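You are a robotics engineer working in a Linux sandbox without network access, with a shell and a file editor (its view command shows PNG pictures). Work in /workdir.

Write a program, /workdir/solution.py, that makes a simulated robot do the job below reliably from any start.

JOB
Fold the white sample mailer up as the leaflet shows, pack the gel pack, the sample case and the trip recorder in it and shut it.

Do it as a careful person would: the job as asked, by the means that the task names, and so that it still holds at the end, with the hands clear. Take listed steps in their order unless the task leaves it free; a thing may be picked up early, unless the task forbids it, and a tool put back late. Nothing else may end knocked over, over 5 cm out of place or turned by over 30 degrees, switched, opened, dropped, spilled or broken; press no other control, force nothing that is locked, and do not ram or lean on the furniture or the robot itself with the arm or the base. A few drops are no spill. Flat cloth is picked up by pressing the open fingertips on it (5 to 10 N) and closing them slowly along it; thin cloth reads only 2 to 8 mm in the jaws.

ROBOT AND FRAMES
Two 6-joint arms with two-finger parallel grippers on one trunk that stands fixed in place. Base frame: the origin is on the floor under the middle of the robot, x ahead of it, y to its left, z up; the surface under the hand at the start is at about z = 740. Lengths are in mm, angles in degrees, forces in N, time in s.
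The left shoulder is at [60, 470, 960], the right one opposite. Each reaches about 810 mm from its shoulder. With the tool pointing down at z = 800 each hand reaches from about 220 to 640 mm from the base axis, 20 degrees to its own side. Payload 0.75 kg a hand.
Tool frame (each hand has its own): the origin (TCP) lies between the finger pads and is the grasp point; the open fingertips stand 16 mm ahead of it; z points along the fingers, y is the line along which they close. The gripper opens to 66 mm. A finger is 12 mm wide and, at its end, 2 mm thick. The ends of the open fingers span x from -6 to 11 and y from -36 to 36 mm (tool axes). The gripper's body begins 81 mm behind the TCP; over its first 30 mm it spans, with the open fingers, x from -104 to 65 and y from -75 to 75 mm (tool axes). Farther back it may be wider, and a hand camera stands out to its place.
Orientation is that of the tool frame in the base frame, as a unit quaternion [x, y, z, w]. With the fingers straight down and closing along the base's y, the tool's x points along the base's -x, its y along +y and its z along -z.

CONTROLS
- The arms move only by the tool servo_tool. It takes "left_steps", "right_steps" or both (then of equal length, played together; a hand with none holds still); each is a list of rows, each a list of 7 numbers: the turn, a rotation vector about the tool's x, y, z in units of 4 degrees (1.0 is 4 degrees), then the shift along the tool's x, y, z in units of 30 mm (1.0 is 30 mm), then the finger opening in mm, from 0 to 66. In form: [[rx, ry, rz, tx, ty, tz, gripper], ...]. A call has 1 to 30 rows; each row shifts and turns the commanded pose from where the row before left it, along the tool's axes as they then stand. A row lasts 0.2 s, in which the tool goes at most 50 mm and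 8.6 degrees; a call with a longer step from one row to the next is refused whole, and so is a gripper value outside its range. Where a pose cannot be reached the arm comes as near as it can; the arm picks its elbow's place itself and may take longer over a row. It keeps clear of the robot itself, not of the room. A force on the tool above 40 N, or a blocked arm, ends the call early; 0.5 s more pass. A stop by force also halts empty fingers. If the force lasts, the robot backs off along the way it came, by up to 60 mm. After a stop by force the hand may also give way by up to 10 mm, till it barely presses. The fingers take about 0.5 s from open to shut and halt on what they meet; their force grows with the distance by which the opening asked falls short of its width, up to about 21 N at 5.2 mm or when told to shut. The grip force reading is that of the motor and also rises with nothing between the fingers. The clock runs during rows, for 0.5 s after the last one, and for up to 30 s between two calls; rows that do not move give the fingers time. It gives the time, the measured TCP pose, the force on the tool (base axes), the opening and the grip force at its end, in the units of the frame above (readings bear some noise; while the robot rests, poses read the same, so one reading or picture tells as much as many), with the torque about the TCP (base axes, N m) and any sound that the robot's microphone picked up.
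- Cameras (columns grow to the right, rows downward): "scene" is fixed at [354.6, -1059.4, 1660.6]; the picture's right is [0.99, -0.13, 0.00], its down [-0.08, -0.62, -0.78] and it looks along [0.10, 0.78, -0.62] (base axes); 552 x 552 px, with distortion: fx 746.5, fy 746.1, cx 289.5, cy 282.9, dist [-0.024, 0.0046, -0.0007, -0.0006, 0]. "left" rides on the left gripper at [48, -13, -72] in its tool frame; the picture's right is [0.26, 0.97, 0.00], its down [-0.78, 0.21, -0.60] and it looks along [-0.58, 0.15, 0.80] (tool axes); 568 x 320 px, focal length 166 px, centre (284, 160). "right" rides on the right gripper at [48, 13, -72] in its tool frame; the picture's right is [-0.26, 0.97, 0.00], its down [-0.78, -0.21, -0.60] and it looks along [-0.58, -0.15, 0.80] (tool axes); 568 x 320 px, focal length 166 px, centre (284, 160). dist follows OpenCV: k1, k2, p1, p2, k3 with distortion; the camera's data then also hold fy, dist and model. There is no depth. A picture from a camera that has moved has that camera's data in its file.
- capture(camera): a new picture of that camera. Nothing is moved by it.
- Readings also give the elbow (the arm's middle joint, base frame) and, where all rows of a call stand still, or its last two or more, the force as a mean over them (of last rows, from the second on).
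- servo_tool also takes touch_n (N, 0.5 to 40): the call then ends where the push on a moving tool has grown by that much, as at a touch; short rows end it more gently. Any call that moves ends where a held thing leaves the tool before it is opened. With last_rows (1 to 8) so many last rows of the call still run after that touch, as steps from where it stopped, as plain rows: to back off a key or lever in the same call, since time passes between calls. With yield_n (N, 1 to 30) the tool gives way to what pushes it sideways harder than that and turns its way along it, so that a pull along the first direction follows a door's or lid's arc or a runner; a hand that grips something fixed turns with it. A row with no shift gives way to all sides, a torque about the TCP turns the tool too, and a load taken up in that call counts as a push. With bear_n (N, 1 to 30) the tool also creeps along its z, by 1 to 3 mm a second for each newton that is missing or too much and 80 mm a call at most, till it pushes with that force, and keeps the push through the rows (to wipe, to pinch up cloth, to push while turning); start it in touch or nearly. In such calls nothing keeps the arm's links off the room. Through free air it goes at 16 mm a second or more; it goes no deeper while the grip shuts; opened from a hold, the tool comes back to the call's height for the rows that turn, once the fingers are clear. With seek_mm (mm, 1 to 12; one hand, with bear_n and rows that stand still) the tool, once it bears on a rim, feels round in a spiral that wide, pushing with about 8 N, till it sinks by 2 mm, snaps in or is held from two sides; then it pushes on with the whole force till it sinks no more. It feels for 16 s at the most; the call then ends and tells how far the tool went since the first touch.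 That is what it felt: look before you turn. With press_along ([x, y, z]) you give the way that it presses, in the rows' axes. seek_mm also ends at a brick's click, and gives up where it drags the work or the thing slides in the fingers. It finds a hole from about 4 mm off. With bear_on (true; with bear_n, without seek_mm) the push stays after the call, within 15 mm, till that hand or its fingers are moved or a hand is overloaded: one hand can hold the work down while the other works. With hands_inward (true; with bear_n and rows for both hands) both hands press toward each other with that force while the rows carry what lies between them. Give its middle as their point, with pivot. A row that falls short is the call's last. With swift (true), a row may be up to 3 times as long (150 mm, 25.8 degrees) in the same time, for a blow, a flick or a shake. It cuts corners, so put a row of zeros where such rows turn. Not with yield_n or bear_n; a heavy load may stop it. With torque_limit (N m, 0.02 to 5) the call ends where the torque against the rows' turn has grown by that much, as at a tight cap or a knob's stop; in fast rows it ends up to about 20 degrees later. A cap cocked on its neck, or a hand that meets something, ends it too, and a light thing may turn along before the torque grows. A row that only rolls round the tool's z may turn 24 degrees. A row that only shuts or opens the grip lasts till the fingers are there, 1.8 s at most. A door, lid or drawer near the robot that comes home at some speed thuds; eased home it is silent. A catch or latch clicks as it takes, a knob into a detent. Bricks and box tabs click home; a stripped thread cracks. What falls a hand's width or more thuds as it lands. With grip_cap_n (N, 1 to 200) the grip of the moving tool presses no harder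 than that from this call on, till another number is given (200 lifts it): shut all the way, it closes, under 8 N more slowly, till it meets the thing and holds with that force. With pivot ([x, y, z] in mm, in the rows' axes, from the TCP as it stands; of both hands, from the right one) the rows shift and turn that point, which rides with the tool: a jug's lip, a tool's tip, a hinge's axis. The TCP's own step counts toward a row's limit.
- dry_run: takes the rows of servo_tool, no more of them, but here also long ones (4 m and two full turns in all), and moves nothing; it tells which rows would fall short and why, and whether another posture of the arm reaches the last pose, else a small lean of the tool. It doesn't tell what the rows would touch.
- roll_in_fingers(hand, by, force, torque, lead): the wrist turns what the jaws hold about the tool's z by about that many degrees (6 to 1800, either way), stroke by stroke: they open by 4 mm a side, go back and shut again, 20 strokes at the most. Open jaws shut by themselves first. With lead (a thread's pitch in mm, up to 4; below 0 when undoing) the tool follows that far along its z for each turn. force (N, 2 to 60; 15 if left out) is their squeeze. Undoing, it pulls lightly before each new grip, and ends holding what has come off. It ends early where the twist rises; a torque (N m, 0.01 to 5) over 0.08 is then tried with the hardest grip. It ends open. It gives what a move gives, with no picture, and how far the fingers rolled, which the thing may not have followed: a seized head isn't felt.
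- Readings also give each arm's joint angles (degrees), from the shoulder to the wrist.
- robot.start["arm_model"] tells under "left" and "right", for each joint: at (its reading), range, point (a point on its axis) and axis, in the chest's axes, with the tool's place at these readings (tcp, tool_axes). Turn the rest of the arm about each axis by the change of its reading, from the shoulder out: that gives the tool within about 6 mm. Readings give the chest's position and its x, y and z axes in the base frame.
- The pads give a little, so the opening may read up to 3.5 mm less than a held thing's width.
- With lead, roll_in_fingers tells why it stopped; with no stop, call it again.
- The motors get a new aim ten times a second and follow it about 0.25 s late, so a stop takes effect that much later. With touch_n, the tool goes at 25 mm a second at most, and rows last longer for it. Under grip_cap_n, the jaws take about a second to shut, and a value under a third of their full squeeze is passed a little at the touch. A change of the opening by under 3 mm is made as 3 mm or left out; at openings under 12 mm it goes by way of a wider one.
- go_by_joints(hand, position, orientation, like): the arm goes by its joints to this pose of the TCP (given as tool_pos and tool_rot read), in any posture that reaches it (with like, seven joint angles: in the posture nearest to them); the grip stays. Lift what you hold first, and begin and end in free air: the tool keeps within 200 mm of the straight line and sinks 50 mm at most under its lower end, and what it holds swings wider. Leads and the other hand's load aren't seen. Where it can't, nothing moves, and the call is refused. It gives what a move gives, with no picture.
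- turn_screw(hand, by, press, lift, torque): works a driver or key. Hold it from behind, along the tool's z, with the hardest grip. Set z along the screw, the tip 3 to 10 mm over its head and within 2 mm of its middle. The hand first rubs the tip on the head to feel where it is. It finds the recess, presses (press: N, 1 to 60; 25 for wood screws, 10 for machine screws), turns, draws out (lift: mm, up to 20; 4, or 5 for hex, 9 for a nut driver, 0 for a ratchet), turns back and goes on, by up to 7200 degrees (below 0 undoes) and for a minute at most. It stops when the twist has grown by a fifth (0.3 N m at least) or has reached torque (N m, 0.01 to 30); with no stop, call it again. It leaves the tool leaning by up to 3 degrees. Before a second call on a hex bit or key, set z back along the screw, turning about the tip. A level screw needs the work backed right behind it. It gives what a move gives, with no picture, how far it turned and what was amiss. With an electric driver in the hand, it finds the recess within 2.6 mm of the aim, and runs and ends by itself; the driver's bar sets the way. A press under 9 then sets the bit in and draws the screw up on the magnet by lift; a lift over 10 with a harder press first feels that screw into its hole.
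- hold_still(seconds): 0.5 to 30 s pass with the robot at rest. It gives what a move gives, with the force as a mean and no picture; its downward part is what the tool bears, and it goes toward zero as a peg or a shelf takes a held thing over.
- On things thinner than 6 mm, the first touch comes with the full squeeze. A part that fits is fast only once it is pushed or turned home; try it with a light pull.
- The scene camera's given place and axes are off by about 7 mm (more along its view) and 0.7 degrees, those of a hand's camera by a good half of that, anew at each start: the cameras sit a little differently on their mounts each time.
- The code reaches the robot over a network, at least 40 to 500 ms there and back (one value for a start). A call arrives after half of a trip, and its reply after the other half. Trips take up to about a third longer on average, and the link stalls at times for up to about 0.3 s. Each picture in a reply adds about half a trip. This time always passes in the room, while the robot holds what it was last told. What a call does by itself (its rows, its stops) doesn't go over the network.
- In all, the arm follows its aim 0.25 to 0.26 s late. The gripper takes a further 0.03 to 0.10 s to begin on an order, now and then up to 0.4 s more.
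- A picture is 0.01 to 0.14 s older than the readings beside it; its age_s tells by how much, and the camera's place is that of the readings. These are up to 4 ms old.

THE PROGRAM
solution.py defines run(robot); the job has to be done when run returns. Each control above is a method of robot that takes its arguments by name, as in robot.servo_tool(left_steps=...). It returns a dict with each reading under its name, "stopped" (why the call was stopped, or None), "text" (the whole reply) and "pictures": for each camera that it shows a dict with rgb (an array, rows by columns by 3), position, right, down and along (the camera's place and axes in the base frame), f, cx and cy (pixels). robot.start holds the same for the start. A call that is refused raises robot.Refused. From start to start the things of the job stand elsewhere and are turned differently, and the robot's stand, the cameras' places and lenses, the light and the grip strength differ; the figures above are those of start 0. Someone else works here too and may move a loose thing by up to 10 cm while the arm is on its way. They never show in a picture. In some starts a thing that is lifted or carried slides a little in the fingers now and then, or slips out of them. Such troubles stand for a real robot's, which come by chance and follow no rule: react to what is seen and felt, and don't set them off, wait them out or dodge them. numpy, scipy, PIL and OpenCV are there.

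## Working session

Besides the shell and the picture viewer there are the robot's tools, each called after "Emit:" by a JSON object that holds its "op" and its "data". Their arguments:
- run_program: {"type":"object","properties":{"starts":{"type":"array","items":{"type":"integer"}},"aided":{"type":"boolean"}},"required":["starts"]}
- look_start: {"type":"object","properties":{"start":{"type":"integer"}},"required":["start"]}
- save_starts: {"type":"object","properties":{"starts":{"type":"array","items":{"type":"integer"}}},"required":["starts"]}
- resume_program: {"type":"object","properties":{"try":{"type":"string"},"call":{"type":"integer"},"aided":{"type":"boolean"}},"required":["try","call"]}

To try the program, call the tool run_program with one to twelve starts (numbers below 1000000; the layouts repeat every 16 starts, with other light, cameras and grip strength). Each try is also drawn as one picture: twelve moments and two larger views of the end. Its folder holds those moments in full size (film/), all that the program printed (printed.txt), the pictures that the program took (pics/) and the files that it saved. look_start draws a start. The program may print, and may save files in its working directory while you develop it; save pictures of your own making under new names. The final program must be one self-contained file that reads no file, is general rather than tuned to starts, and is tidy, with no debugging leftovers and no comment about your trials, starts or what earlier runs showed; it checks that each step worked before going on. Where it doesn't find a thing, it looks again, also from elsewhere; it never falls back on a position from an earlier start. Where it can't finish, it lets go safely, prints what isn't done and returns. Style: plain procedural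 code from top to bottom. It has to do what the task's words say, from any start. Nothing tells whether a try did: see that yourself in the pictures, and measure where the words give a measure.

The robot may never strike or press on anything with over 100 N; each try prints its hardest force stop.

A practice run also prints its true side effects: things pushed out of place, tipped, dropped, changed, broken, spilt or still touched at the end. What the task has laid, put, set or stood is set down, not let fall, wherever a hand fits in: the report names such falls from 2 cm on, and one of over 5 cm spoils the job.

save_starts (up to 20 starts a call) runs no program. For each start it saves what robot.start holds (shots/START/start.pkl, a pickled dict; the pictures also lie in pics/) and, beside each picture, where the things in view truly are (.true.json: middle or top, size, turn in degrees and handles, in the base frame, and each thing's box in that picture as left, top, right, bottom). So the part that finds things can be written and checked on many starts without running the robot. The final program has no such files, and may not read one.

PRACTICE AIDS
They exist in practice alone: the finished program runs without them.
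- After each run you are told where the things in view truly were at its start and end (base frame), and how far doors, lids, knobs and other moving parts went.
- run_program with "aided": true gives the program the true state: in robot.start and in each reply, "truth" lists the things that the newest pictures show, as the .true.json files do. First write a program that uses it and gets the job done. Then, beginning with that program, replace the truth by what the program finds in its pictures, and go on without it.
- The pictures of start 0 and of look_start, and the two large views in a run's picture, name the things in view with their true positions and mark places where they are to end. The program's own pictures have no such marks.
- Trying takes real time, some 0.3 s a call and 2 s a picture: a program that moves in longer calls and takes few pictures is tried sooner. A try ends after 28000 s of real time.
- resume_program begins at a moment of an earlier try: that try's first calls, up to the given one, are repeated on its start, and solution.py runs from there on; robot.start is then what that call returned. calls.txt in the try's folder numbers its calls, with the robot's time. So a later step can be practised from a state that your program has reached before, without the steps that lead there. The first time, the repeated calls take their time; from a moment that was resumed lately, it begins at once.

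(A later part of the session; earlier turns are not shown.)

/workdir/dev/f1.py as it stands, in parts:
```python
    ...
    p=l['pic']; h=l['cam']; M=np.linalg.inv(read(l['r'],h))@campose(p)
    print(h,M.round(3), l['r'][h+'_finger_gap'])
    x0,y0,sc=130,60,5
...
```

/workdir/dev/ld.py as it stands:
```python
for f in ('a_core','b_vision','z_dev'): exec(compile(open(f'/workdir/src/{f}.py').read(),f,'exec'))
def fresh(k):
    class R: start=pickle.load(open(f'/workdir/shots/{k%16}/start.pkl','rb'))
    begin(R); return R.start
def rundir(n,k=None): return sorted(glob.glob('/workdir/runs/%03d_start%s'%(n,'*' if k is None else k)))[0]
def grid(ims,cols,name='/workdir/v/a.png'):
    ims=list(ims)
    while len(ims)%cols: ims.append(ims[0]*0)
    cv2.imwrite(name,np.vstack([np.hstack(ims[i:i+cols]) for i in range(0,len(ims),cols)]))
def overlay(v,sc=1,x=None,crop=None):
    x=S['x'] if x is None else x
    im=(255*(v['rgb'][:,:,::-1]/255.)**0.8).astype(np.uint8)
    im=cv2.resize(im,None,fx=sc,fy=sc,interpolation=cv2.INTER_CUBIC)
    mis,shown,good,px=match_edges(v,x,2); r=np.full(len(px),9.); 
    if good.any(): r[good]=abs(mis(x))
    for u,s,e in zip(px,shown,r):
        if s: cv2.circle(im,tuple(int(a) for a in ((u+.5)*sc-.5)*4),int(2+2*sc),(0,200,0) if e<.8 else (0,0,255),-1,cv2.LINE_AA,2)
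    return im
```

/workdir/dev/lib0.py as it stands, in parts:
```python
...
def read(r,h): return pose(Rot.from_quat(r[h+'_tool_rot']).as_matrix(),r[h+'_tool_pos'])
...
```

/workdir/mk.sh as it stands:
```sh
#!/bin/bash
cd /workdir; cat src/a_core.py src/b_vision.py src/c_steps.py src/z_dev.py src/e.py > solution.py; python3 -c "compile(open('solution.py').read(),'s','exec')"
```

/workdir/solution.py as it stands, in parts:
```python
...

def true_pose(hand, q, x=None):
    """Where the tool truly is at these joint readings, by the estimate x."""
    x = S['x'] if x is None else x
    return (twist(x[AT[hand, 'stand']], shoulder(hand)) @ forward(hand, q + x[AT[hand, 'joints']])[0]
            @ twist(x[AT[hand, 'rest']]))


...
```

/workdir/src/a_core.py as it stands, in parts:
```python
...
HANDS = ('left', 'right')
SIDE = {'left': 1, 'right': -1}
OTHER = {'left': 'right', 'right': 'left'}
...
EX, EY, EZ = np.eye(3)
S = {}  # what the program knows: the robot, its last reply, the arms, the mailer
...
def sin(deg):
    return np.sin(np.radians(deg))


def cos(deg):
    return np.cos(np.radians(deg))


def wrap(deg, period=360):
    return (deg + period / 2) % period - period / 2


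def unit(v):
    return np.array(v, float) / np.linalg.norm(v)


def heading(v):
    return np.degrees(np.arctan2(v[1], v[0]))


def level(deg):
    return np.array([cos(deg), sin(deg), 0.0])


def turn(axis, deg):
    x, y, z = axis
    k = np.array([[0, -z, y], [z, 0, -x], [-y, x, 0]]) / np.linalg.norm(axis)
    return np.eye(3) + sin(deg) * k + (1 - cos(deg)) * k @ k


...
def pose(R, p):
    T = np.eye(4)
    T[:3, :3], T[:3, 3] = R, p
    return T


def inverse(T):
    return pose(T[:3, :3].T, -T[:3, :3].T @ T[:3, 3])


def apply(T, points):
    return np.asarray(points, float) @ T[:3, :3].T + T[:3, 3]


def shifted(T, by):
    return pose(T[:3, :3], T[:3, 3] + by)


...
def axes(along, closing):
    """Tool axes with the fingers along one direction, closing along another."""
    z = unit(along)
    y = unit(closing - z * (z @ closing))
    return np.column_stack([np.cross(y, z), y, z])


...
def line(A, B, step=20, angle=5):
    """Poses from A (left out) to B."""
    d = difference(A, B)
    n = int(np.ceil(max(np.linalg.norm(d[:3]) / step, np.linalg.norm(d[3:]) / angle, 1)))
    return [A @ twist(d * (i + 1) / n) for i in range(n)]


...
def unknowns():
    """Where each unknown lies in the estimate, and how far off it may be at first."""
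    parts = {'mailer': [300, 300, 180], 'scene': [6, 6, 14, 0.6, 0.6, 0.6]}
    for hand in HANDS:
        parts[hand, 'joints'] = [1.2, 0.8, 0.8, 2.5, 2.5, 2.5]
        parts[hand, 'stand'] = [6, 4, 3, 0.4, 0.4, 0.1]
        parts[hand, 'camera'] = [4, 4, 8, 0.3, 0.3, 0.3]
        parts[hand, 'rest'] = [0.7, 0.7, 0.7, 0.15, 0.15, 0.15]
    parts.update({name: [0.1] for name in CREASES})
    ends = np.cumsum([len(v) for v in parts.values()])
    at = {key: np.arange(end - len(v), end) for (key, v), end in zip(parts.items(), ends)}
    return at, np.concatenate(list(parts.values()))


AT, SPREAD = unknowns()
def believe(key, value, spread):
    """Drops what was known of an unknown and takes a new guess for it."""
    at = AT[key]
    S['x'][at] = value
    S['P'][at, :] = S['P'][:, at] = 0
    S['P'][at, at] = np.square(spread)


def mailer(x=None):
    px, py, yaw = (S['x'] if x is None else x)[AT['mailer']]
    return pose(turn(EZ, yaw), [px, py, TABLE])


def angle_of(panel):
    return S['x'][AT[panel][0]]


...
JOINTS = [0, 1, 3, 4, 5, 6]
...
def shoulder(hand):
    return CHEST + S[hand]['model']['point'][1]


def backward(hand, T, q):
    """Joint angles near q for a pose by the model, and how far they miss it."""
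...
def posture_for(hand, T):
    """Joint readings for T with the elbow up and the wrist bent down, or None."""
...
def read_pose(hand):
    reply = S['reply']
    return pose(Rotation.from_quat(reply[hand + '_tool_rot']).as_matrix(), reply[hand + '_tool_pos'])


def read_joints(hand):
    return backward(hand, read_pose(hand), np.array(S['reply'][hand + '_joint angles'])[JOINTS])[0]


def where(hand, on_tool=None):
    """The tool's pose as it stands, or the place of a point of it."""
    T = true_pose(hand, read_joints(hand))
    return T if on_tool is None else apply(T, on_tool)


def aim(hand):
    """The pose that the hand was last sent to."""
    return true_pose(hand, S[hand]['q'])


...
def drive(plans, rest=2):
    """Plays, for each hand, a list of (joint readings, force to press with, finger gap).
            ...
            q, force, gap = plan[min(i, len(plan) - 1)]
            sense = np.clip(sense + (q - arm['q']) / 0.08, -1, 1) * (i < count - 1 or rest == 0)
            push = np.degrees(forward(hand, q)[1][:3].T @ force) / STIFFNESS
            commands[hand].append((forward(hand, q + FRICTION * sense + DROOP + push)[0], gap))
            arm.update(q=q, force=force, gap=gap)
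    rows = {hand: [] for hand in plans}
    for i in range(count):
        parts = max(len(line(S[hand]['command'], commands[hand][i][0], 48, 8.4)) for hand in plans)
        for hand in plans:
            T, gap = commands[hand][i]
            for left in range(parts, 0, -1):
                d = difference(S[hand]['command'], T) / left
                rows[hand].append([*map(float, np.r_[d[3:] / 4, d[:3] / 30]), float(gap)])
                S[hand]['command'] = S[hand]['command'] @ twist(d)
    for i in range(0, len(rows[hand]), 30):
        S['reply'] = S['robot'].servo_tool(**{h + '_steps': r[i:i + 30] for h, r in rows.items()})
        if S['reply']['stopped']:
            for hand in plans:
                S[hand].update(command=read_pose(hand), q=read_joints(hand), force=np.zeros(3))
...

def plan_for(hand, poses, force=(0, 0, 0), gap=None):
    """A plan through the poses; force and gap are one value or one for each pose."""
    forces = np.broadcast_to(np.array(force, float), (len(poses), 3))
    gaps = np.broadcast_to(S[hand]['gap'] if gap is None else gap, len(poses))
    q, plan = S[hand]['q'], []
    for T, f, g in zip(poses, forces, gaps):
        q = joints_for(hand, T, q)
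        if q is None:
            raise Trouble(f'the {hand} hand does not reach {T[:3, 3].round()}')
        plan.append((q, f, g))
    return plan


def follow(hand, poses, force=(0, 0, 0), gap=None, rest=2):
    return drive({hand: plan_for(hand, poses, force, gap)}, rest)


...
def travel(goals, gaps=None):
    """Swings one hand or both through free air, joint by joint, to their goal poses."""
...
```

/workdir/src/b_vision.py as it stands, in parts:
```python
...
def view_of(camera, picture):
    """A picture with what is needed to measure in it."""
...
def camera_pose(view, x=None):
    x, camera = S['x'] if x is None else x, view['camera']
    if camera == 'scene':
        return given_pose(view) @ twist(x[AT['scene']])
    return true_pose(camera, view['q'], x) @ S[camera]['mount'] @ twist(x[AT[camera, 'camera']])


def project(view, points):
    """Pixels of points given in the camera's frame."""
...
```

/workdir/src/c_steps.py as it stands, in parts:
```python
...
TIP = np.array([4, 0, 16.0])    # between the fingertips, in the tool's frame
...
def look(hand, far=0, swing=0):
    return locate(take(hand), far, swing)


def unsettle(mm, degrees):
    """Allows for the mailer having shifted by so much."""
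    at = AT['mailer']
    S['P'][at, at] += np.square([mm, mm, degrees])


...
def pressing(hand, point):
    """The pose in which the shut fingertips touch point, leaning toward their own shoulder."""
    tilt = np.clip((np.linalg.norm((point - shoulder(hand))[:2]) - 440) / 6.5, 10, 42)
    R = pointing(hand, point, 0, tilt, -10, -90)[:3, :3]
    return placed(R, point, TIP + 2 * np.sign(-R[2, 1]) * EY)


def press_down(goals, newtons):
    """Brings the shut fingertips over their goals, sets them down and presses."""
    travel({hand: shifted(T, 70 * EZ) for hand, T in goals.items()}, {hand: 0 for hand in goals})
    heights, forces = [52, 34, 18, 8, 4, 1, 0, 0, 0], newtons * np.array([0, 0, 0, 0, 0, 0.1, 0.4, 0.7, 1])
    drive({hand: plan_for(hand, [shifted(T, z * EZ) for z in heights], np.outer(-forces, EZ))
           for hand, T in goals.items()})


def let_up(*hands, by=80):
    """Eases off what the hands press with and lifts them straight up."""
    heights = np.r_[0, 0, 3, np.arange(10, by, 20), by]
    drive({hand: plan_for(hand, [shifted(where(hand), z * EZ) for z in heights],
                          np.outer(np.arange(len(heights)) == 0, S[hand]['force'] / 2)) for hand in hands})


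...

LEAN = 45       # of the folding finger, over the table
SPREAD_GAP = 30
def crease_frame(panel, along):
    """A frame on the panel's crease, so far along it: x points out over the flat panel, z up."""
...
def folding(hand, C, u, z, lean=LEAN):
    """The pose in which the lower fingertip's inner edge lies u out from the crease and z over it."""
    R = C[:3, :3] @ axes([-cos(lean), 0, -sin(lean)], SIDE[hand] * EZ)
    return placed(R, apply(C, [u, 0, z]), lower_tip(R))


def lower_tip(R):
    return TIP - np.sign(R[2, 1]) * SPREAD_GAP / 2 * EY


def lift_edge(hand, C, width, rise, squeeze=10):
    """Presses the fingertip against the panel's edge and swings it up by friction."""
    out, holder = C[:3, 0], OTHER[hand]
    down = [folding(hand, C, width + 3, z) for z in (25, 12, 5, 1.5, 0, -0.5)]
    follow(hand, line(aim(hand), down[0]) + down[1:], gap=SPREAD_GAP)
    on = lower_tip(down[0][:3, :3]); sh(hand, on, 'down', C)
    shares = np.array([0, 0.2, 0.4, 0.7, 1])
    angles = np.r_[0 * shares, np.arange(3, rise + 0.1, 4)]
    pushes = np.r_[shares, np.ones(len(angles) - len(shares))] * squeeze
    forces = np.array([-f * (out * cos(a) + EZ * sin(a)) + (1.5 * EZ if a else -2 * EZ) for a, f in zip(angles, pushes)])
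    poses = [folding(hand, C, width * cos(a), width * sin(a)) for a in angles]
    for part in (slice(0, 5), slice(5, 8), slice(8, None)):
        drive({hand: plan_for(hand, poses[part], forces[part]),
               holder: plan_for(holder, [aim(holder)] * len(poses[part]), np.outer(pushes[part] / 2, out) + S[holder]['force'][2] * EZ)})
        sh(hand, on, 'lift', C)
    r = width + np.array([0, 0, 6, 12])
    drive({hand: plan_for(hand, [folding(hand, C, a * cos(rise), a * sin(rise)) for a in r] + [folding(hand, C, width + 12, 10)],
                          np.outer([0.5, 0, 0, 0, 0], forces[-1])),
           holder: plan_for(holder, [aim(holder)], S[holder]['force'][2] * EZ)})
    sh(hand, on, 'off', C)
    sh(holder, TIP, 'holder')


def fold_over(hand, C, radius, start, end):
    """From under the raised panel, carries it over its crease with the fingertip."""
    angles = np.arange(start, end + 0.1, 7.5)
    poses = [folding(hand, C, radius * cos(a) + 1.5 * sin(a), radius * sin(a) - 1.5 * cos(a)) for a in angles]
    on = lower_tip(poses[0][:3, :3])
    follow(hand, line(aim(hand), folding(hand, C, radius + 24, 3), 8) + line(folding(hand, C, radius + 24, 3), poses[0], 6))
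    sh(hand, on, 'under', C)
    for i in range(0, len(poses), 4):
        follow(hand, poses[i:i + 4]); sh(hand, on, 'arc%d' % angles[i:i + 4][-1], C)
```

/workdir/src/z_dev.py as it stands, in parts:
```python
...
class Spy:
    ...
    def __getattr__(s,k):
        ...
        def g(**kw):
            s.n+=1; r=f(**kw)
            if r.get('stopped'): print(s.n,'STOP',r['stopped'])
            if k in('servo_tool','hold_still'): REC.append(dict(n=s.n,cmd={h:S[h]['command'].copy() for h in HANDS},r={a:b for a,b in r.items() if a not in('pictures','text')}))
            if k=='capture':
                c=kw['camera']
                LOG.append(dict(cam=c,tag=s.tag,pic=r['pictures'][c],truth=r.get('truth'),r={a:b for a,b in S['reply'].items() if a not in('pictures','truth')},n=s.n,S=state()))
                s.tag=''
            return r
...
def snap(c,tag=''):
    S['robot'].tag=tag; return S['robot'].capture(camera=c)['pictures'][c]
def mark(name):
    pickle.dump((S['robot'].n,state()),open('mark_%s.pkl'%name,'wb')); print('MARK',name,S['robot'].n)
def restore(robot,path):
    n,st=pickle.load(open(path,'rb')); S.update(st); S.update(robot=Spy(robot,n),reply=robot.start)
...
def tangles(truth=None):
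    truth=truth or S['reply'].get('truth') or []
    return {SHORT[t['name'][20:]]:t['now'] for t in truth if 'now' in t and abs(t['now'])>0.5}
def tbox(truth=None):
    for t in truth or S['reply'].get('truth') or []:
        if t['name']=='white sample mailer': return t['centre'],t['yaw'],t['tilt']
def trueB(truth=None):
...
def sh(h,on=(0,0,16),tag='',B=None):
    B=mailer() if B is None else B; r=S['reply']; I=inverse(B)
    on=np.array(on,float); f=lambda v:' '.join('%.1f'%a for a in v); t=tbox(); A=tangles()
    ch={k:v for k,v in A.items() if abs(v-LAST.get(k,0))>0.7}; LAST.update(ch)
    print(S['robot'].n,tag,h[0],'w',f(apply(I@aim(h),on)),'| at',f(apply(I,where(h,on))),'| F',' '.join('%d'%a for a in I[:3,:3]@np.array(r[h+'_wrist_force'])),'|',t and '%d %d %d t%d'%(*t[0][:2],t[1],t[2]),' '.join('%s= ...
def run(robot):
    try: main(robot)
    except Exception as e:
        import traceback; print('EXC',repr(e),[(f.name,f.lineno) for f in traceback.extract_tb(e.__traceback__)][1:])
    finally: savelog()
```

```bash
cd /workdir; python3 - <<'E'
s=open('src/a_core.py').read()
s=s.replace("""            for hand in plans:
                S[hand].update(command=read_pose(hand), q=read_joints(hand), force=np.zeros(3))
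            return False""","""            for hand in HANDS:
                S[hand].update(command=read_pose(hand), q=read_joints(hand), force=np.zeros(3), astray=True)
            return False""")
s=s.replace("""def plan_for(""","""def resync(hand):
    \"\"\"After a stop the robot's commanded pose is only roughly known; in free air this sets it anew.\"\"\"
    T, joints = S[hand]['command'], S['reply'][hand + '_joint angles']
    S['reply'] = S['robot'].go_by_joints(hand=hand, position=T[:3, 3].tolist(), like=list(joints),
                                         orientation=Rotation.from_matrix(T[:3, :3]).as_quat().tolist())
    S[hand]['astray'] = False


def plan_for(""")
open('src/a_core.py','w').write(s)
E
cat > src/e.py <<'E'
def main(robot):
    restore(robot,'/workdir/runs/014_start3/mark_A1.pkl')
    print(robot.dry_run(left_steps=[[0,0,0,0,0,0,0]])['text'][:600])
    for h in HANDS:
        sh(h,TIP,'before',np.eye(4)); resync(h); sh(h,TIP,'after',np.eye(4)); print(S['reply']['text'][:100])
        follow(h,[shifted(aim(h),z*EZ) for z in (5,10)]); sh(h,TIP,'after',np.eye(4))
    mark('A1')
    c=np.array([350,90,850.])
    look_=unit([-0.58,-0.15,0.8])
    for roll in (0,-90,-135):
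        R=axes(-EZ,level(60))@turn(EZ,roll)
        travel({'left':pose(R,c)},{'left':66})
        if roll==0:
            Rc=axes([0,1,-0.15],-EX)   # camera axes: along, "down"
            Rc=np.column_stack([np.cross([0,0,-1.],level(60)),[0,0,-1.],level(60)])
            Rc=Rc@turn(EZ,0)
            Rc=Rc@turn(EX,-15)
            Tc=pose(Rc,c+[0,0,90]-Rc[:,2]*260)
            T=Tc@inverse(S['right']['mount'])
            print(T,posture_for('right',T))
            travel({'right':T},{'right':66})
        for g in (66,0):
            follow('left',[aim('left')]*4,gap=g); snap('right',f'{roll} {g}')
E
./mk.sh; python3 - <<'E'
exec(open('/workdir/dev/ld.py').read())
fresh(3)
c=np.array([350,90,850.])
for hd in (60,75,45):
  for tilt in (-15,-30,0):
    Rc=np.column_stack([np.cross([0,0,-1.],level(hd)),[0,0,-1.],level(hd)])@turn(EX,tilt)
    T=pose(Rc,c+[0,0,90]-Rc[:,2]*260)@inverse(S['right']['mount']); print(hd,tilt,Rc[:,2].round(2),T[:3,3],T[:3,2].round(2),posture_for('right',T))
E
```

```text
60 -15 [ 0.5  0.8 -0.3] [268.2 -52.5 986.8] [0.5 0.8 0.4] None
60 -30 [ 0.4  0.8 -0.5] [ 277.   -37.2 1027.7] [0.5 0.9 0.1] None
60 0 [0.5 0.9 0. ] [264.9 -58.1 942.7] [0.4 0.7 0.6] None
75 -15 [ 0.2  0.9 -0.3] [307.8 -68.8 986.8] [0.2 0.9 0.4] [ 48.   28.5 131.4 155.   93.5  -6. ]
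75 -30 [ 0.2  0.8 -0.5] [ 312.4  -51.7 1027.7] [0.3 1.  0.1] [ 48.5  11.6 130.5 150.1  62.9   3. ]
75 0 [0.3 1.  0. ] [306.2 -75.1 942.7] [0.2 0.8 0.6] [ 49.6  47.5 122.2 157.2 117.1  -9.9]
45 -15 [ 0.7  0.7 -0.3] [234.1 -26.5 986.8] [0.7 0.7 0.4] [  82.2   29.8  127.8 -145.7   93.3  -28.3]
45 -30 [ 0.6  0.6 -0.5] [ 246.6  -13.9 1027.7] [0.7 0.7 0.1] [  81.7   13.8  126.9 -139.2   65.4  -39.5]
45 0 [0.7 0.7 0. ] [229.5 -31.1 942.7] [0.6 0.6 0.6] [  80.3   48.1  118.9 -149.   115.7  -23.2]
```

```bash
cd /workdir; cat > src/e.py <<'E'
def main(robot):
    restore(robot,'/workdir/runs/014_start3/mark_A1.pkl')
    print(robot.dry_run(left_steps=[[0,0,0,0,0,0,0]])['text'][:600])
    for h in HANDS:
        sh(h,TIP,'before',np.eye(4)); resync(h); sh(h,TIP,'after',np.eye(4)); print(S['reply']['text'][:100])
        follow(h,[shifted(aim(h),z*EZ) for z in (5,10)]); sh(h,TIP,'after',np.eye(4))
    mark('A1')
    c=np.array([370,140,830.])
    for roll in (0,-90):
        R=axes(-EZ,level(75))@turn(EZ,roll)
        travel({'left':pose(R,c)},{'left':66})
        if roll==0:
            Rc=np.column_stack([np.cross([0,0,-1.],level(75)),[0,0,-1.],level(75)])@turn(EX,-20)
            T=pose(Rc,c+[0,0,50]-Rc[:,2]*220)@inverse(S['right']['mount'])
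            travel({'right':T},{'right':66})
        for g in (66,0):
            follow('left',[aim('left')]*4,gap=g); snap('right',f'{roll} {g}')
E
./mk.sh
```

```text
(no output)
```

Emit:
{"op": "resume_program", "data": {"try": "014_start3", "call": 34, "aided": true}}

```text
start 3: the program ran to its end; ended at 113 s after 16 calls; force stops 0; side effects: none; picture: runs/018_start3/film.png
truly, at the start (base frame, mm): white sample mailer middle [391.0, -35.0, 741.0], turned -17.0 degrees; gel pack middle [458.0, 293.0, 751.0], turned -65.0 degrees; white sample mailer inside top [391.0, -33.0, 743.0], turned -17.0 degrees; sample case middle [498.0, -301.0, 752.0], turned 46.0 degrees; trip recorder middle [362.0, -284.0, 749.0], turned -139.0 degrees; white sample mailer left back ear middle [305.0, 72.0, 741.0], turned to 0.0 degrees (shut 90.0, open 0.0); white sample mailer inner wall middle [354.0, -157.0, 741.0], turned to 0.0 degrees (shut 90.0, open 0.0); white sample mailer left lid wing middle [337.0, 142.0, 741.0], turned to 0.0 degrees (shut 90.0, open 0.0); white sample mailer wall top middle [361.0, -134.0, 741.0], turned to -0.0 degrees (shut 90.0, open 0.0); white sample mailer back wall middle [413.0, 40.0, 741.0], turned to -0.0 degrees (shut 90.0, open 0.0); white sample mailer front wall middle [368.0, -110.0, 741.0], turned to -0.0 degrees (shut 90.0, open 0.0); white sample mailer lid middle [434.0, 110.0, 741.0], turned to -0.0 degrees (shut 90.0, open 0.0); white sample mailer left side middle [282.0, -2.0, 741.0], turned to 0.0 degrees (shut 90.0, open 0.0); white sample mailer right front ear middle [476.0, -144.0, 741.0], turned to -0.0 degrees (shut 90.0, open 0.0); white sample mailer lid flap middle [454.0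, 176.0, 741.0], turned to 0.0 degrees (shut 90.0, open 0.0); white sample mailer left front ear middle [259.0, -79.0, 741.0], turned to -0.0 degrees (shut 90.0, open 0.0)
truly, at the end (base frame, mm): white sample mailer middle [387.0, -5.0, 741.0], turned -85.0 degrees; gel pack middle [458.0, 293.0, 751.0], turned -65.0 degrees; sample case middle [498.0, -301.0, 752.0], turned 46.0 degrees; white sample mailer left side middle [376.0, 108.0, 742.0], turned to 0.3 degrees (shut 90.0, open 0.0); white sample mailer left front ear middle [296.0, 100.0, 742.0], turned to 0.0 degrees (shut 90.0, open 0.0); white sample mailer left back ear middle [454.0, 115.0, 742.0], turned to 0.3 degrees (shut 90.0, open 0.0); white sample mailer front wall middle [309.0, -12.0, 742.0], turned to 0.4 degrees (shut 90.0, open 0.0); white sample mailer left lid wing middle [530.0, 111.0, 742.0], turned to 0.8 degrees (shut 90.0, open 0.0); white sample mailer wall top middle [284.0, -14.0, 742.0], turned to -0.0 degrees (shut 90.0, open 0.0); white sample mailer back wall middle [465.0, 2.0, 742.0], turned to 0.1 degrees (shut 90.0, open 0.0); white sample mailer inner wall middle [259.0, -17.0, 742.0], turned to -0.0 degrees (shut 90.0, open 0.0); white sample mailer right front ear middle [317.0, -125.0, 742.0], turned to 0.3 degrees (shut 90.0, open 0.0); white sample mailer lid middle [537.0, 9.0, 742.0], turned to -0.1 degrees (shut 90.0, open 0.0); white sample mailer right side middle [397.0, -118.0, 742.0], turned to 0.1 degrees (shut 90.0, open 0.0); white sample mailer right back ear middle [474.0, -110.0, 742.0], turned to 0.6 degrees (shut 90.0, open 0.0); white sample mailer lid flap middle [605.0, 15.0, 742.0], turned to 0.7 degrees (shut 90.0, open 0.0)
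truly, parts that move: white sample mailer left back ear turns from 90 (shut) to 0 (open) degrees: 0 at the start, 0 to 0.3 on the way, 0.3 at the end; white sample mailer inner wall turns from 90 (shut) to 0 (open) degrees: 0 at the start, 0 to 0 on the way, -0 at the end; white sample mailer left lid wing turns from 90 (shut) to 0 (open) degrees: 0 at the start, 0 to 0.8 on the way, 0.8 at the end; white sample mailer wall top turns from 90 (shut) to 0 (open) degrees: -0 at the start, -0 to -0 on the way, -0 at the end; white sample mailer back wall turns from 90 (shut) to 0 (open) degrees: -0 at the start, -0 to 0.1 on the way, 0.1 at the end; white sample mailer front wall turns from 90 (shut) to 0 (open) degrees: -0 at the start, -0 to 0.4 on the way, 0.4 at the end; white sample mailer lid turns from 90 (shut) to 0 (open) degrees: -0 at the start, -0.1 to -0 on the way, -0.1 at the end; white sample mailer left side turns from 90 (shut) to 0 (open) degrees: 0 at the start, 0 to 0.3 on the way, 0.3 at the end
every row is in reach
34 before l w 434.0 85.9 863.4 | at 429.6 86.7 860.6 | F 1 -1 -2 | 387 -5 -85 t0 wL=1 wR=1
35 after l w 434.0 85.9 863.4 | at 431.9 86.4 860.3 | F 0 0 3 | 387 -5 -85 t0 
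time_s: 86.8
left_tool_pos: [434.3, 93.3, 876.4]
left_tool_rot: [-0.32, 0.939, -0.124, 0.026]
left_w
36 after l w 434.0 85.9 873.4 | at 431.6 87.2 863.5 | F 2 -3 -1 | 387 -5 -85 t0 
36 before r w 422.2 -92.8 862.5 | at 424.8 -96.2 859.2 | F 0 0 -2 | 387 -5 -85 t0 
37 after r w 422.2 -92.8 862.5 | at 420.4 -96.5 857.2 | F -7 -7 0 | 387 -5 -85 t0 
time_s: 89.1
left_tool_pos: [433.7, 94.4, 879.4]
left_tool_rot: [-0.32, 0.94, -0.119, 0.022]
left_wr
38 after r w 422.2 -92.8 872.5 | at 420.3 -96.2 861.4 | F 4 3 0 | 387 -5 -85 t0 
MARK A1 38
```

```bash
cd /workdir; cat > dev/t3.py <<'E'
exec(open('/workdir/dev/ld.py').read())
import sys; TIP=np.array([4,0,16.])
REC,st=pickle.load(open(rundir(18)+'/rec.pkl','rb')); S.update(st)
for c in REC:
  S['reply']=c['r']; o=[c['n']]
  for h in HANDS:
    q=read_joints(h); qc=backward(h,c['cmd'][h],q)[0]
    o+=[qc-q,c['cmd'][h][:3,3]-read_pose(h)[:3,3],np.round(c['r'][h+'_wrist_force'])]
  print(*o)
L=pickle.load(open(rundir(18)+'/log.pkl','rb'))
ims=[]
for i,l in enumerate(L):
    S.update(l['S']); S['reply']=l['r']; v=view_of('right',l['pic']); T=where('left')
    a,b=np.meshgrid(np.arange(-130,130,0.6),np.arange(-230,30,0.6))
    P=np.stack([a*0+4,a,b],-1) if i<2 else np.stack([a,a*0,b],-1)
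    px=project(v,apply(inverse(camera_pose(v))@T,P)).astype(np.float32)
    im=cv2.remap((255*(v['rgb'][:,:,::-1]/255.)**0.5).astype(np.uint8),px[...,0],px[...,1],cv2.INTER_CUBIC)
    for t in range(-125,126,25): cv2.line(im,(int((t+130)/.6),0),(int((t+130)/.6),999),(0,255,255) if t%100==0 else (0,120,0),1)
    for t in range(-225,26,25): cv2.line(im,(0,int((t+230)/.6)),(999,int((t+230)/.6)),(0,255,255) if t%100==0 else (0,120,0),1)
    ims.append(im)
grid(ims,4)
E
python3 dev/t3.py
```

```text
36 [-0.1 -0.9 -0.6 -0.   0.4 -0. ] [ 2.4 -1.3 11.2] [ 2. -3. -1.] [ 0.5 -0.3 -0.5 -0.   0.7  0.1] [-2.5  3.5  4.7] [ 1.  0. -2.]
38 [-0.1 -0.9 -0.6 -0.1  0.3  0.1] [ 2.9 -1.8 11.3] [-0. -1. -1.] [ 0.1 -1.2 -0.3  0.1 -0.1 -0. ] [ 1.8  3.2 12.6] [ 5.  4. -0.]
39 [ 0.1 -1.2 -0.3 -0.  -0.2 -0.1] [ 3.3 -4.5 10.8] [ 4. -4. -1.] [ 0.1 -1.1 -0.4  0.1  0.2 -0.1] [ 1.7  3.  12.6] [5. 4. 1.]
40 [ 0.1 -1.2 -0.3 -0.  -0.2  0. ] [ 3.4 -4.5 10.5] [ 2. -3. -1.] [ 0.  -1.  -0.5  0.3  0.1 -0. ] [ 2.4  1.9 13. ] [-1. -1. -3.]
41 [ 0.1 -1.1 -0.3 -0.  -0.2  0. ] [ 3.4 -4.5 10.4] [ 3. -2. -1.] [ 0.  -1.  -0.5  0.3  0.1 -0. ] [ 2.3  1.8 12.8] [-1. -1. -1.]
43 [ 0.1 -1.1 -0.3 -0.2 -0.  -0.1] [ 3.3 -3.6 10.3] [ 2. -2. -1.] [ 0.  -1.  -0.5  0.3  0.1  0.1] [ 2.2  1.7 12.7] [-1. -1. -2.]
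45 [ 0.1 -1.2 -0.3 -0.2  0.2  0.5] [ 2.7 -2.5 10.3] [ 5. -4. -2.] [ 0.  -1.  -0.5  0.3  0.1  0.1] [ 2.1  1.6 12.6] [-0. -0. -2.]
46 [ 0.1 -1.1 -0.3 -0.2  0.2  0.5] [ 2.8 -2.6 10.3] [ 4. -4. -2.] [ 0.  -1.  -0.5  0.3  0.1  0.1] [ 2.1  1.6 12.5] [ 1. -1. -2.]
48 [ 0.  -1.1 -0.4  0.2  0.   0.2] [ 2.7 -3.9 10.2] [ 2. -1. -1.] [ 0.  -0.9 -0.4  0.3  0.2  0.1] [ 2.   1.5 12.3] [-0.  1. -1.]
```

View /workdir/v/a.png

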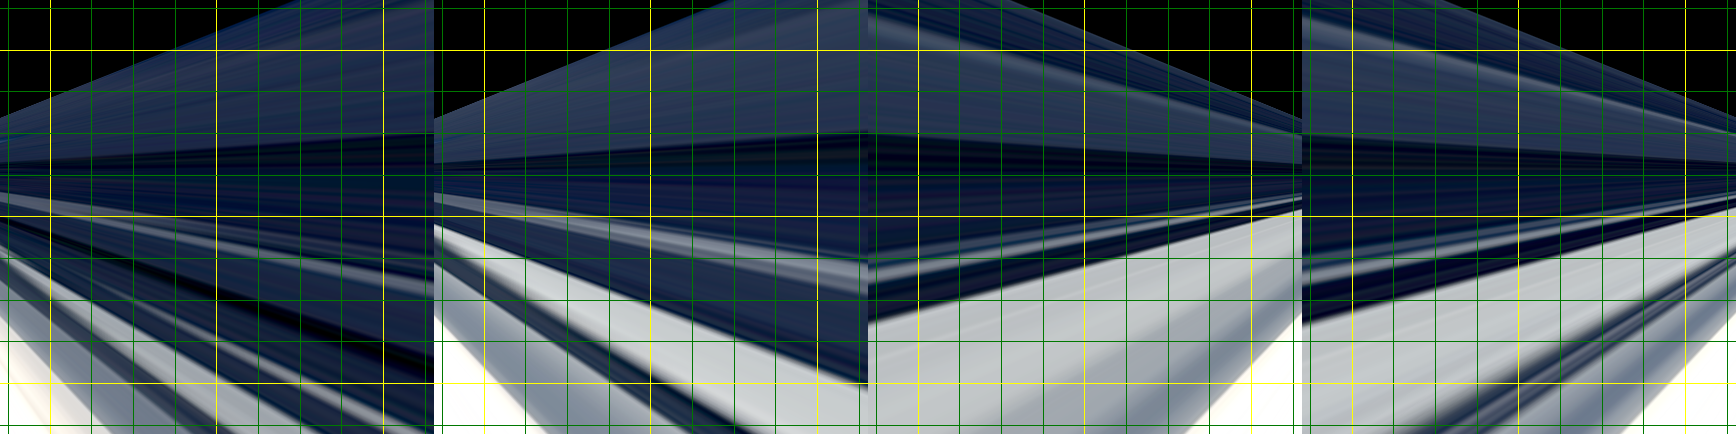

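```bash
cd /workdir; sed -i 's/if i<2 else/if i>=2 else/' dev/t3.py; python3 dev/t3.py >/dev/null
```

```text
(no output)
```

View /workdir/v/a.png

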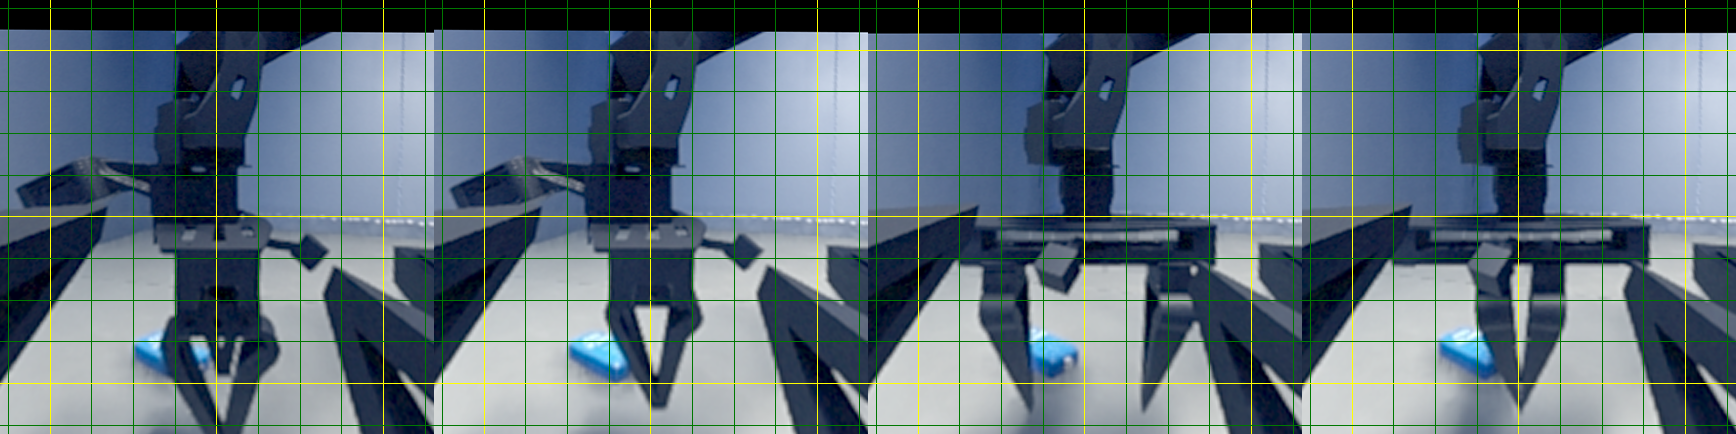

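```bash
cd /workdir; python3 - <<'E'
import re
s=open('src/a_core.py').read()
s=s[:s.index('def resync')]+s[s.index('def plan_for('):]
s=s.replace(", force=np.zeros(3), astray=True)",", force=np.zeros(3))")
open('src/a_core.py','w').write(s)
s=open('src/c_steps.py').read()
s=s.replace("/ 6.5, 10, 42)","/ 6.5, 22, 35)").replace("LEAN = 45 ","LEAN = 60 ")
s=s[:s.index('def lift_edge')]+'''def lift_edge(hand, C, width, rise, squeeze=8, down=3):
    """Presses the fingertip against the panel's edge and swings it up by friction."""
    out, holder = C[:3, 0], OTHER[hand]
    low = [folding(hand, C, width + 5, z) for z in (25, 12, 5, 1.5, 0, -0.5, -0.5)]
    way = line(aim(hand), low[0])
    follow(hand, way + low[1:], np.outer([0] * (len(way) + 5) + [-down], EZ), gap=SPREAD_GAP)
    on = lower_tip(low[0][:3, :3]); sh(hand, on, 'down', C)
    shares = np.array([0, 0, 0.2, 0.4, 0.7, 1])
    angles = np.r_[0 * shares, np.arange(3, rise + 0.1, 4)]
    pushes = np.r_[shares, np.ones(len(angles) - len(shares))] * squeeze
    forces = np.array([-f * (out * cos(a) + EZ * sin(a)) + (2 * (EZ * cos(a) - out * sin(a)) if a else -down * EZ)
                       for a, f in zip(angles, pushes)])
    poses = [folding(hand, C, width * cos(a), width * sin(a) - 0.5) for a in angles]
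    for part in (slice(0, 6), slice(6, 9), slice(9, None)):
        drive({hand: plan_for(hand, poses[part], forces[part]),
               holder: plan_for(holder, [aim(holder)] * len(poses[part]), np.outer(pushes[part] / 2, out) + S[holder]['force'][2] * EZ)})
        sh(hand, on, 'lift', C)
    r = width + np.array([0, 0, 6, 12])
    drive({hand: plan_for(hand, [folding(hand, C, a * cos(rise), a * sin(rise)) for a in r] + [folding(hand, C, width + 12, 20)],
                          np.outer([0.5, 0, 0, 0, 0], forces[-1])),
           holder: plan_for(holder, [aim(holder)], S[holder]['force'][2] * EZ)})
    sh(hand, on, 'off', C)
    sh(holder, TIP, 'holder')


'''+s[s.index('def fold_over'):]
s=s.replace("for i in range(0, len(poses), 4):\n        follow(hand, poses[i:i + 4]); sh(hand, on, 'arc%d' % angles[i:i + 4][-1], C)","for i in range(0, len(poses), 6):\n        follow(hand, poses[i:i + 6]); sh(hand, on, 'arc%d' % angles[i:i + 6][-1], C)")
open('src/c_steps.py','w').write(s)
s=open('src/z_dev.py').read()
s=s.replace("def run(robot):","""def cheat():
    B=trueB(); believe('mailer',[*B[:2,3],heading(B[:3,0])],[1,1,0.5])
def run(robot):""")
open('src/z_dev.py','w').write(s)
E
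cat > src/e.py <<'E'
def main(robot):
    restore(robot,'/workdir/runs/014_start3/mark_A1.pkl')
    for hand,panel in (('left','left side'),('right','right side')):
        o=OTHER[hand]
        C,w=crease_frame(panel,0)
        travel({hand:folding(hand,C,w+30,80)},{hand:66})
        press_down({o:pressing(o,apply(mailer(),[25*SIDE[hand],0,3]))},18); unsettle(2,1); sh(o,TIP,'hold')
        print(look(hand),S['x'][AT['mailer']],tbox(),S[hand]['q'],S[o]['q'])
        C,w=crease_frame(panel,0)
        lift_edge(hand,C,w,51,8 if hand=='left' else 5); snap(hand,'lifted')
        if tangles().get('s'+panel[0].upper(),0)>8:
            fold_over(hand,C,27,15,165); snap('scene','over')
            for f in (4,8,12):
                follow(hand,[folding(hand,C,-27,5)],-f*EZ); sh(hand,lower_tip(aim(hand)),'press',C)
            follow(hand,[folding(hand,C,27*cos(a)+3,27*sin(a)+3) for a in (165,150,135,120,105,90,70)]+[folding(hand,C,25,45),folding(hand,C,50,90)])
            sh(hand,TIP,'done',C); believe(panel,88,10); print(look(hand),angle_of(panel))
        else: let_up(hand)
        let_up(o,by=110); mark(panel[0])
E
./mk.sh
```

```text
(no output)
```

Emit:
{"op": "resume_program", "data": {"try": "014_start3", "call": 34, "aided": true}}

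```text
start 3: the program ran to its end; ended at 86 s after 0 calls; force stops 0; side effects: none; picture: runs/019_start3/film.png
truly, at the start (base frame, mm): white sample mailer middle [391.0, -35.0, 741.0], turned -17.0 degrees; gel pack middle [458.0, 293.0, 751.0], turned -65.0 degrees; white sample mailer inside top [391.0, -33.0, 743.0], turned -17.0 degrees; sample case middle [498.0, -301.0, 752.0], turned 46.0 degrees; trip recorder middle [362.0, -284.0, 749.0], turned -139.0 degrees; white sample mailer left back ear middle [305.0, 72.0, 741.0], turned to 0.0 degrees (shut 90.0, open 0.0); white sample mailer inner wall middle [354.0, -157.0, 741.0], turned to 0.0 degrees (shut 90.0, open 0.0); white sample mailer left lid wing middle [337.0, 142.0, 741.0], turned to 0.0 degrees (shut 90.0, open 0.0); white sample mailer wall top middle [361.0, -134.0, 741.0], turned to -0.0 degrees (shut 90.0, open 0.0); white sample mailer back wall middle [413.0, 40.0, 741.0], turned to -0.0 degrees (shut 90.0, open 0.0); white sample mailer front wall middle [368.0, -110.0, 741.0], turned to -0.0 degrees (shut 90.0, open 0.0); white sample mailer lid middle [434.0, 110.0, 741.0], turned to -0.0 degrees (shut 90.0, open 0.0); white sample mailer left side middle [282.0, -2.0, 741.0], turned to 0.0 degrees (shut 90.0, open 0.0); white sample mailer right front ear middle [476.0, -144.0, 741.0], turned to -0.0 degrees (shut 90.0, open 0.0); white sample mailer lid flap middle [454.0, 176.0, 741.0], turned to 0.0 degrees (shut 90.0, open 0.0); white sample mailer left front ear middle [259.0, -79.0, 741.0], turned to -0.0 degrees (shut 90.0, open 0.0)
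truly, at the end (base frame, mm): white sample mailer middle [387.0, -5.0, 741.0], turned -85.0 degrees; gel pack middle [458.0, 293.0, 751.0], turned -65.0 degrees; white sample mailer inside top [388.0, -5.0, 743.0], turned -85.0 degrees; sample case middle [498.0, -301.0, 752.0], turned 46.0 degrees; trip recorder middle [362.0, -284.0, 749.0], turned -139.0 degrees; white sample mailer left back ear middle [454.0, 115.0, 742.0], turned to 0.3 degrees (shut 90.0, open 0.0); white sample mailer right side middle [397.0, -118.0, 742.0], turned to 0.1 degrees (shut 90.0, open 0.0); white sample mailer right back ear middle [474.0, -110.0, 742.0], turned to 0.6 degrees (shut 90.0, open 0.0); white sample mailer left side middle [376.0, 108.0, 742.0], turned to 0.3 degrees (shut 90.0, open 0.0); white sample mailer back wall middle [465.0, 2.0, 742.0], turned to 0.1 degrees (shut 90.0, open 0.0); white sample mailer left lid wing middle [530.0, 111.0, 742.0], turned to 0.8 degrees (shut 90.0, open 0.0); white sample mailer right front ear middle [317.0, -125.0, 742.0], turned to 0.3 degrees (shut 90.0, open 0.0); white sample mailer right lid wing middle [549.0, -93.0, 742.0], turned to 0.8 degrees (shut 90.0, open 0.0); white sample mailer lid middle [537.0, 9.0, 742.0], turned to -0.1 degrees (shut 90.0, open 0.0); white sample mailer left front ear middle [296.0, 100.0, 742.0], turned to 0.0 degrees (shut 90.0, open 0.0); white sample mailer front wall middle [309.0, -12.0, 742.0], turned to 0.4 degrees (shut 90.0, open 0.0)
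truly, parts that move: white sample mailer left back ear turns from 90 (shut) to 0 (open) degrees: 0 at the start, 0 to 0.3 on the way, 0.3 at the end; white sample mailer inner wall turns from 90 (shut) to 0 (open) degrees: 0 at the start, 0 to 0 on the way, 0 at the end; white sample mailer left lid wing turns from 90 (shut) to 0 (open) degrees: 0 at the start, 0 to 0.8 on the way, 0.8 at the end; white sample mailer wall top turns from 90 (shut) to 0 (open) degrees: -0 at the start, -0 to -0 on the way, -0 at the end; white sample mailer back wall turns from 90 (shut) to 0 (open) degrees: -0 at the start, -0 to 0.1 on the way, 0.1 at the end; white sample mailer front wall turns from 90 (shut) to 0 (open) degrees: -0 at the start, -0 to 0.4 on the way, 0.4 at the end; white sample mailer lid turns from 90 (shut) to 0 (open) degrees: -0 at the start, -0.1 to -0 on the way, -0.1 at the end; white sample mailer left side turns from 90 (shut) to 0 (open) degrees: 0 at the start, 0 to 0.3 on the way, 0.3 at the end
EXC Trouble('the left hand does not reach [369. 154. 843.]') [('main', 913), ('travel', 361)]
```

```bash
cd /workdir; cat >> dev/ld.py <<'E'
exec(compile(open('/workdir/src/c_steps.py').read(),'c_steps','exec'))
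def ideal(x=380,y=0,yaw=-90):
    fresh(0); believe('mailer',[x,y,yaw],[1,1,1])
def anyq(h,T):
    wrist=T[:3,3]-200*T[:3,2]-shoulder(h)
    out=[]
    for q5 in (0,70,-70):
      for roll in (0,120,-120):
        q,m=backward(h,T,np.array([-SIDE[h]*heading(wrist),20,80,q5,70,roll]))
        q[3:]=wrap(q[3:])
        if m<.5 and q[4]>0 and q[2]>0: return q.round()
E
python3 - <<'E'
exec(open('/workdir/dev/ld.py').read())
ideal()
C,w=crease_frame('left side',0)
for lean in (45,60,75,90):
  for u,z in ((75,80),(45,0),(25,35),(-27,5)):
    print(lean,u,z,anyq('left',folding('left',C,u,z,lean)))
C,w=crease_frame('left wing',160)
for lean in (45,60,75):
  for u,z in ((75,60),(35,0),(-27,5)):
    print('wing',lean,u,z,anyq('left',folding('left',C,u,z,lean)))
print([S['left']['model']['range'][k] for k in JOINTS])
E
```

```text
45 75 80 [ 27.  22. 119.  73.  41. 148.]
45 45 0 [ 31.  36. 115.  88.  37. 133.]
45 25 35 [ 34.  31. 113.  82.  36. 144.]
45 -27 5 [ 40.  40. 105.  85.  33. 145.]
60 75 80 [  33.   20.  113.   43.   37. -179.]
60 45 0 [ 37.  34. 109.  55.  29. 169.]
60 25 35 [  39.   30.  106.   47.   32. -179.]
60 -27 5 [  45.   39.   97.   45.   30. -173.]
75 75 80 [  40.   23.  104.   16.   45. -151.]
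75 45 0 [  43.   35.  101.   19.   35. -152.]
75 25 35 [  45.   33.   97.   16.   41. -147.]
75 -27 5 [  49.   42.   86.   15.   42. -141.]
90 75 80 [  44.   27.   97.   -0.   57. -136.]
90 45 0 [  47.   39.   93.   -0.   48. -133.]
90 25 35 [  48.   37.   88.   -0.   55. -132.]
90 -27 5 [  52.   47.   75.   -0.   58. -128.]
wing 45 75 60 [ 19.  45.  79.  55.  54. 166.]
wing 45 35 0 [ 23.  55.  72.  59.  49. 165.]
wing 45 -27 5 [ 29.  59.  61.  55.  49. 175.]
wing 60 75 60 [  24.   45.   72.   34.   55. -174.]
wing 60 35 0 [  28.   55.   65.   35.   51. -172.]
wing 60 -27 5 [  34.   61.   50.   31.   55. -161.]
wing 75 75 60 [  29.   48.   62.   15.   63. -157.]
wing 75 35 0 [  33.   59.   53.   14.   61. -153.]
wing 75 -27 5 [  38.   73.   24.   12.   74. -145.]
[[-175.0, 175.0], [-104.0, 70.0], [2.0, 178.0], [-175.0, 175.0], [-105.0, 126.0], [-175.0, 175.0]]
```

```bash
cd /workdir; sed -i 's/axes(\[-cos(lean), 0, -sin(lean)\], SIDE\[hand\] \* EZ)/axes([-cos(lean), 0, -sin(lean)], -SIDE[hand] * EZ)/' src/c_steps.py
cat > dev/mock.py <<'E'
"""kinematic mock: python3 dev/mock.py [start]; prints hand-hand clearance and lowest body point"""
import sys,pickle,json,copy,os,numpy as np
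from scipy.spatial import cKDTree
G={}; exec(open('/workdir/solution.py').read(),G)
k=int(sys.argv[1]) if len(sys.argv)>1 else 1
def box(x,y,z,s=12):
    g=[np.linspace(a,b,int((b-a)/s)+2) for a,b in (x,y,z)]
    return np.stack(np.meshgrid(*g),-1).reshape(-1,3)
def cloud(h,gap):
    sy=-13 if h=='left' else 13
    body=[box((-32,32),(-76,76),(-100,-72)),box((-38,25),(-30,30),(-215,-100)),box((-122,-40),(-24,24),(-138,-104)),box((32,67),(sy-13,sy+13),(-90,-62))]
    f=[]
    for s in(1,-1):
        for z in np.arange(16,-72,-6):
            t=min((16-z)/56,1)
            for x in np.linspace(-1-24*t,9+21*t,4):
                for y in (8*t,2+25*t): f.append((x,s*(gap/2+y),z))
    return np.vstack(body),np.array(f)
class Mock:
    class Refused(Exception): pass
    def __init__(s):
        s.start=pickle.load(open(f'/workdir/shots/{k}/start.pkl','rb'))
        t=json.load(open(f'/workdir/shots/{k}/pics/000_scene.true.json')); s.start['truth']=t['things'] if isinstance(t,dict) else t
        s.r=copy.deepcopy(s.start); s.T={h:G['pose'](G['Rotation'].from_quat(s.r[h+'_tool_rot']).as_matrix(),s.r[h+'_tool_pos']) for h in('left','right')}; s.n=0
    def put(s,h,T,q=None):
        J=np.array(s.r[h+'_joint angles']); s.T[h]=T
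        J[G['JOINTS']],e=G['backward'](h,T,J[G['JOINTS']] if q is None else q)
        s.r[h+'_joint angles']=list(J); s.r[h+'_tool_pos']=list(T[:3,3]); s.r[h+'_tool_rot']=list(G['Rotation'].from_matrix(T[:3,:3]).as_quat())
    def servo_tool(s,**kw):
        n=max(len(kw.get(h+'_steps',[])) for h in s.T); assert n<=30; near=999; low=999; far=0; pitch=99; s.n+=1
        for i in range(n):
            P={}
            for h in s.T:
                rows=kw.get(h+'_steps')
                if rows:
                    r=np.array(rows[i]); assert np.linalg.norm(r[:3])*4<=8.6 and np.linalg.norm(r[3:6])*30<=50 and 0<=r[6]<=66,r
                    s.put(h,s.T[h]@G['twist'](np.r_[r[3:6]*30,r[:3]*4])); s.r[h+'_finger_gap']=r[6]; pitch=min(pitch,s.r[h+'_joint angles'][5])
                T=G['true_pose'](h,np.array(s.r[h+'_joint angles'])[G['JOINTS']]); b,f=cloud(h,s.r[h+'_finger_gap'])
                P[h]=G['apply'](T,np.vstack([b,f])); low=min(low,P[h][:len(b),2].min()-740); far=max(far,(P[h][:,0]-0.45*(P[h][:,2]-740)).max())
            near=min(near,cKDTree(P['left']).query(P['right'])[0].min())
        if near<25 or low<25 or far>615 or pitch<15: print('   !! call',G['S']['robot'].n,'hands %d low %d leaflet %d pitch %d'%(near,low,far,pitch))
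        s.r['time_s']+=0.2*n+0.5
        return copy.copy(s.r)
    def hold_still(s,seconds): return copy.copy(s.r)
    def capture(s,camera): return {'pictures':{camera:s.start['pictures'][camera]},'truth':s.start['truth']}
os.makedirs('/tmp/mock',exist_ok=True); os.chdir('/tmp/mock')
_loc=G['locate']; _res=G['restore']
G['locate']=lambda v,far=0,swing=0: _loc(v,far,swing) if far>200 else True
def restore(robot,path):
    _res(robot,path); S=G['S']
    for h in robot.T: robot.put(h,S[h]['command'],S[h]['q']); robot.r[h+'_finger_gap']=S[h]['gap']
    S['reply']=copy.copy(robot.r)
G['restore']=restore; G['sh']=lambda *a,**k:None; G['cheat']=lambda:None; G['MOCK']=True
class Any(dict):
    def get(s,k,d=None): return 90
    def __missing__(s,k): return 90
G['tangles']=lambda truth=None:Any()
m=Mock(); G['run'](m); print('time',round(m.r['time_s']),'calls',m.n)
E
echo "MOCK=False" >> src/z_dev.py; ./mk.sh; python3 dev/mock.py 3
```

```text
True [387.2  -5.1 -85. ] ([391.0, -35.0, 741.0], -17.0, 0) [ 34.4  19.8 113.5  44.   34.1   9.3] [50.4 42.  89.4 12.9 26.2 66.2]
   !! call 51 hands 22 low 38 leaflet 455 pitch 27
   !! call 53 hands 24 low 38 leaflet 456 pitch 27
True 88.0
   !! call 56 hands 90 low 24 leaflet 445 pitch 27
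MARK l 56
True [387.2  -5.1 -85. ] ([391.0, -35.0, 741.0], -17.0, 0) [ 29.5  24.4 105.5  43.1  43.2  -6.3] [51.5 43.1 87.2 11.  28.3 72.8]
True 88.0
   !! call 78 hands 92 low 23 leaflet 444 pitch 29
MARK r 78
time 75 calls 36
```

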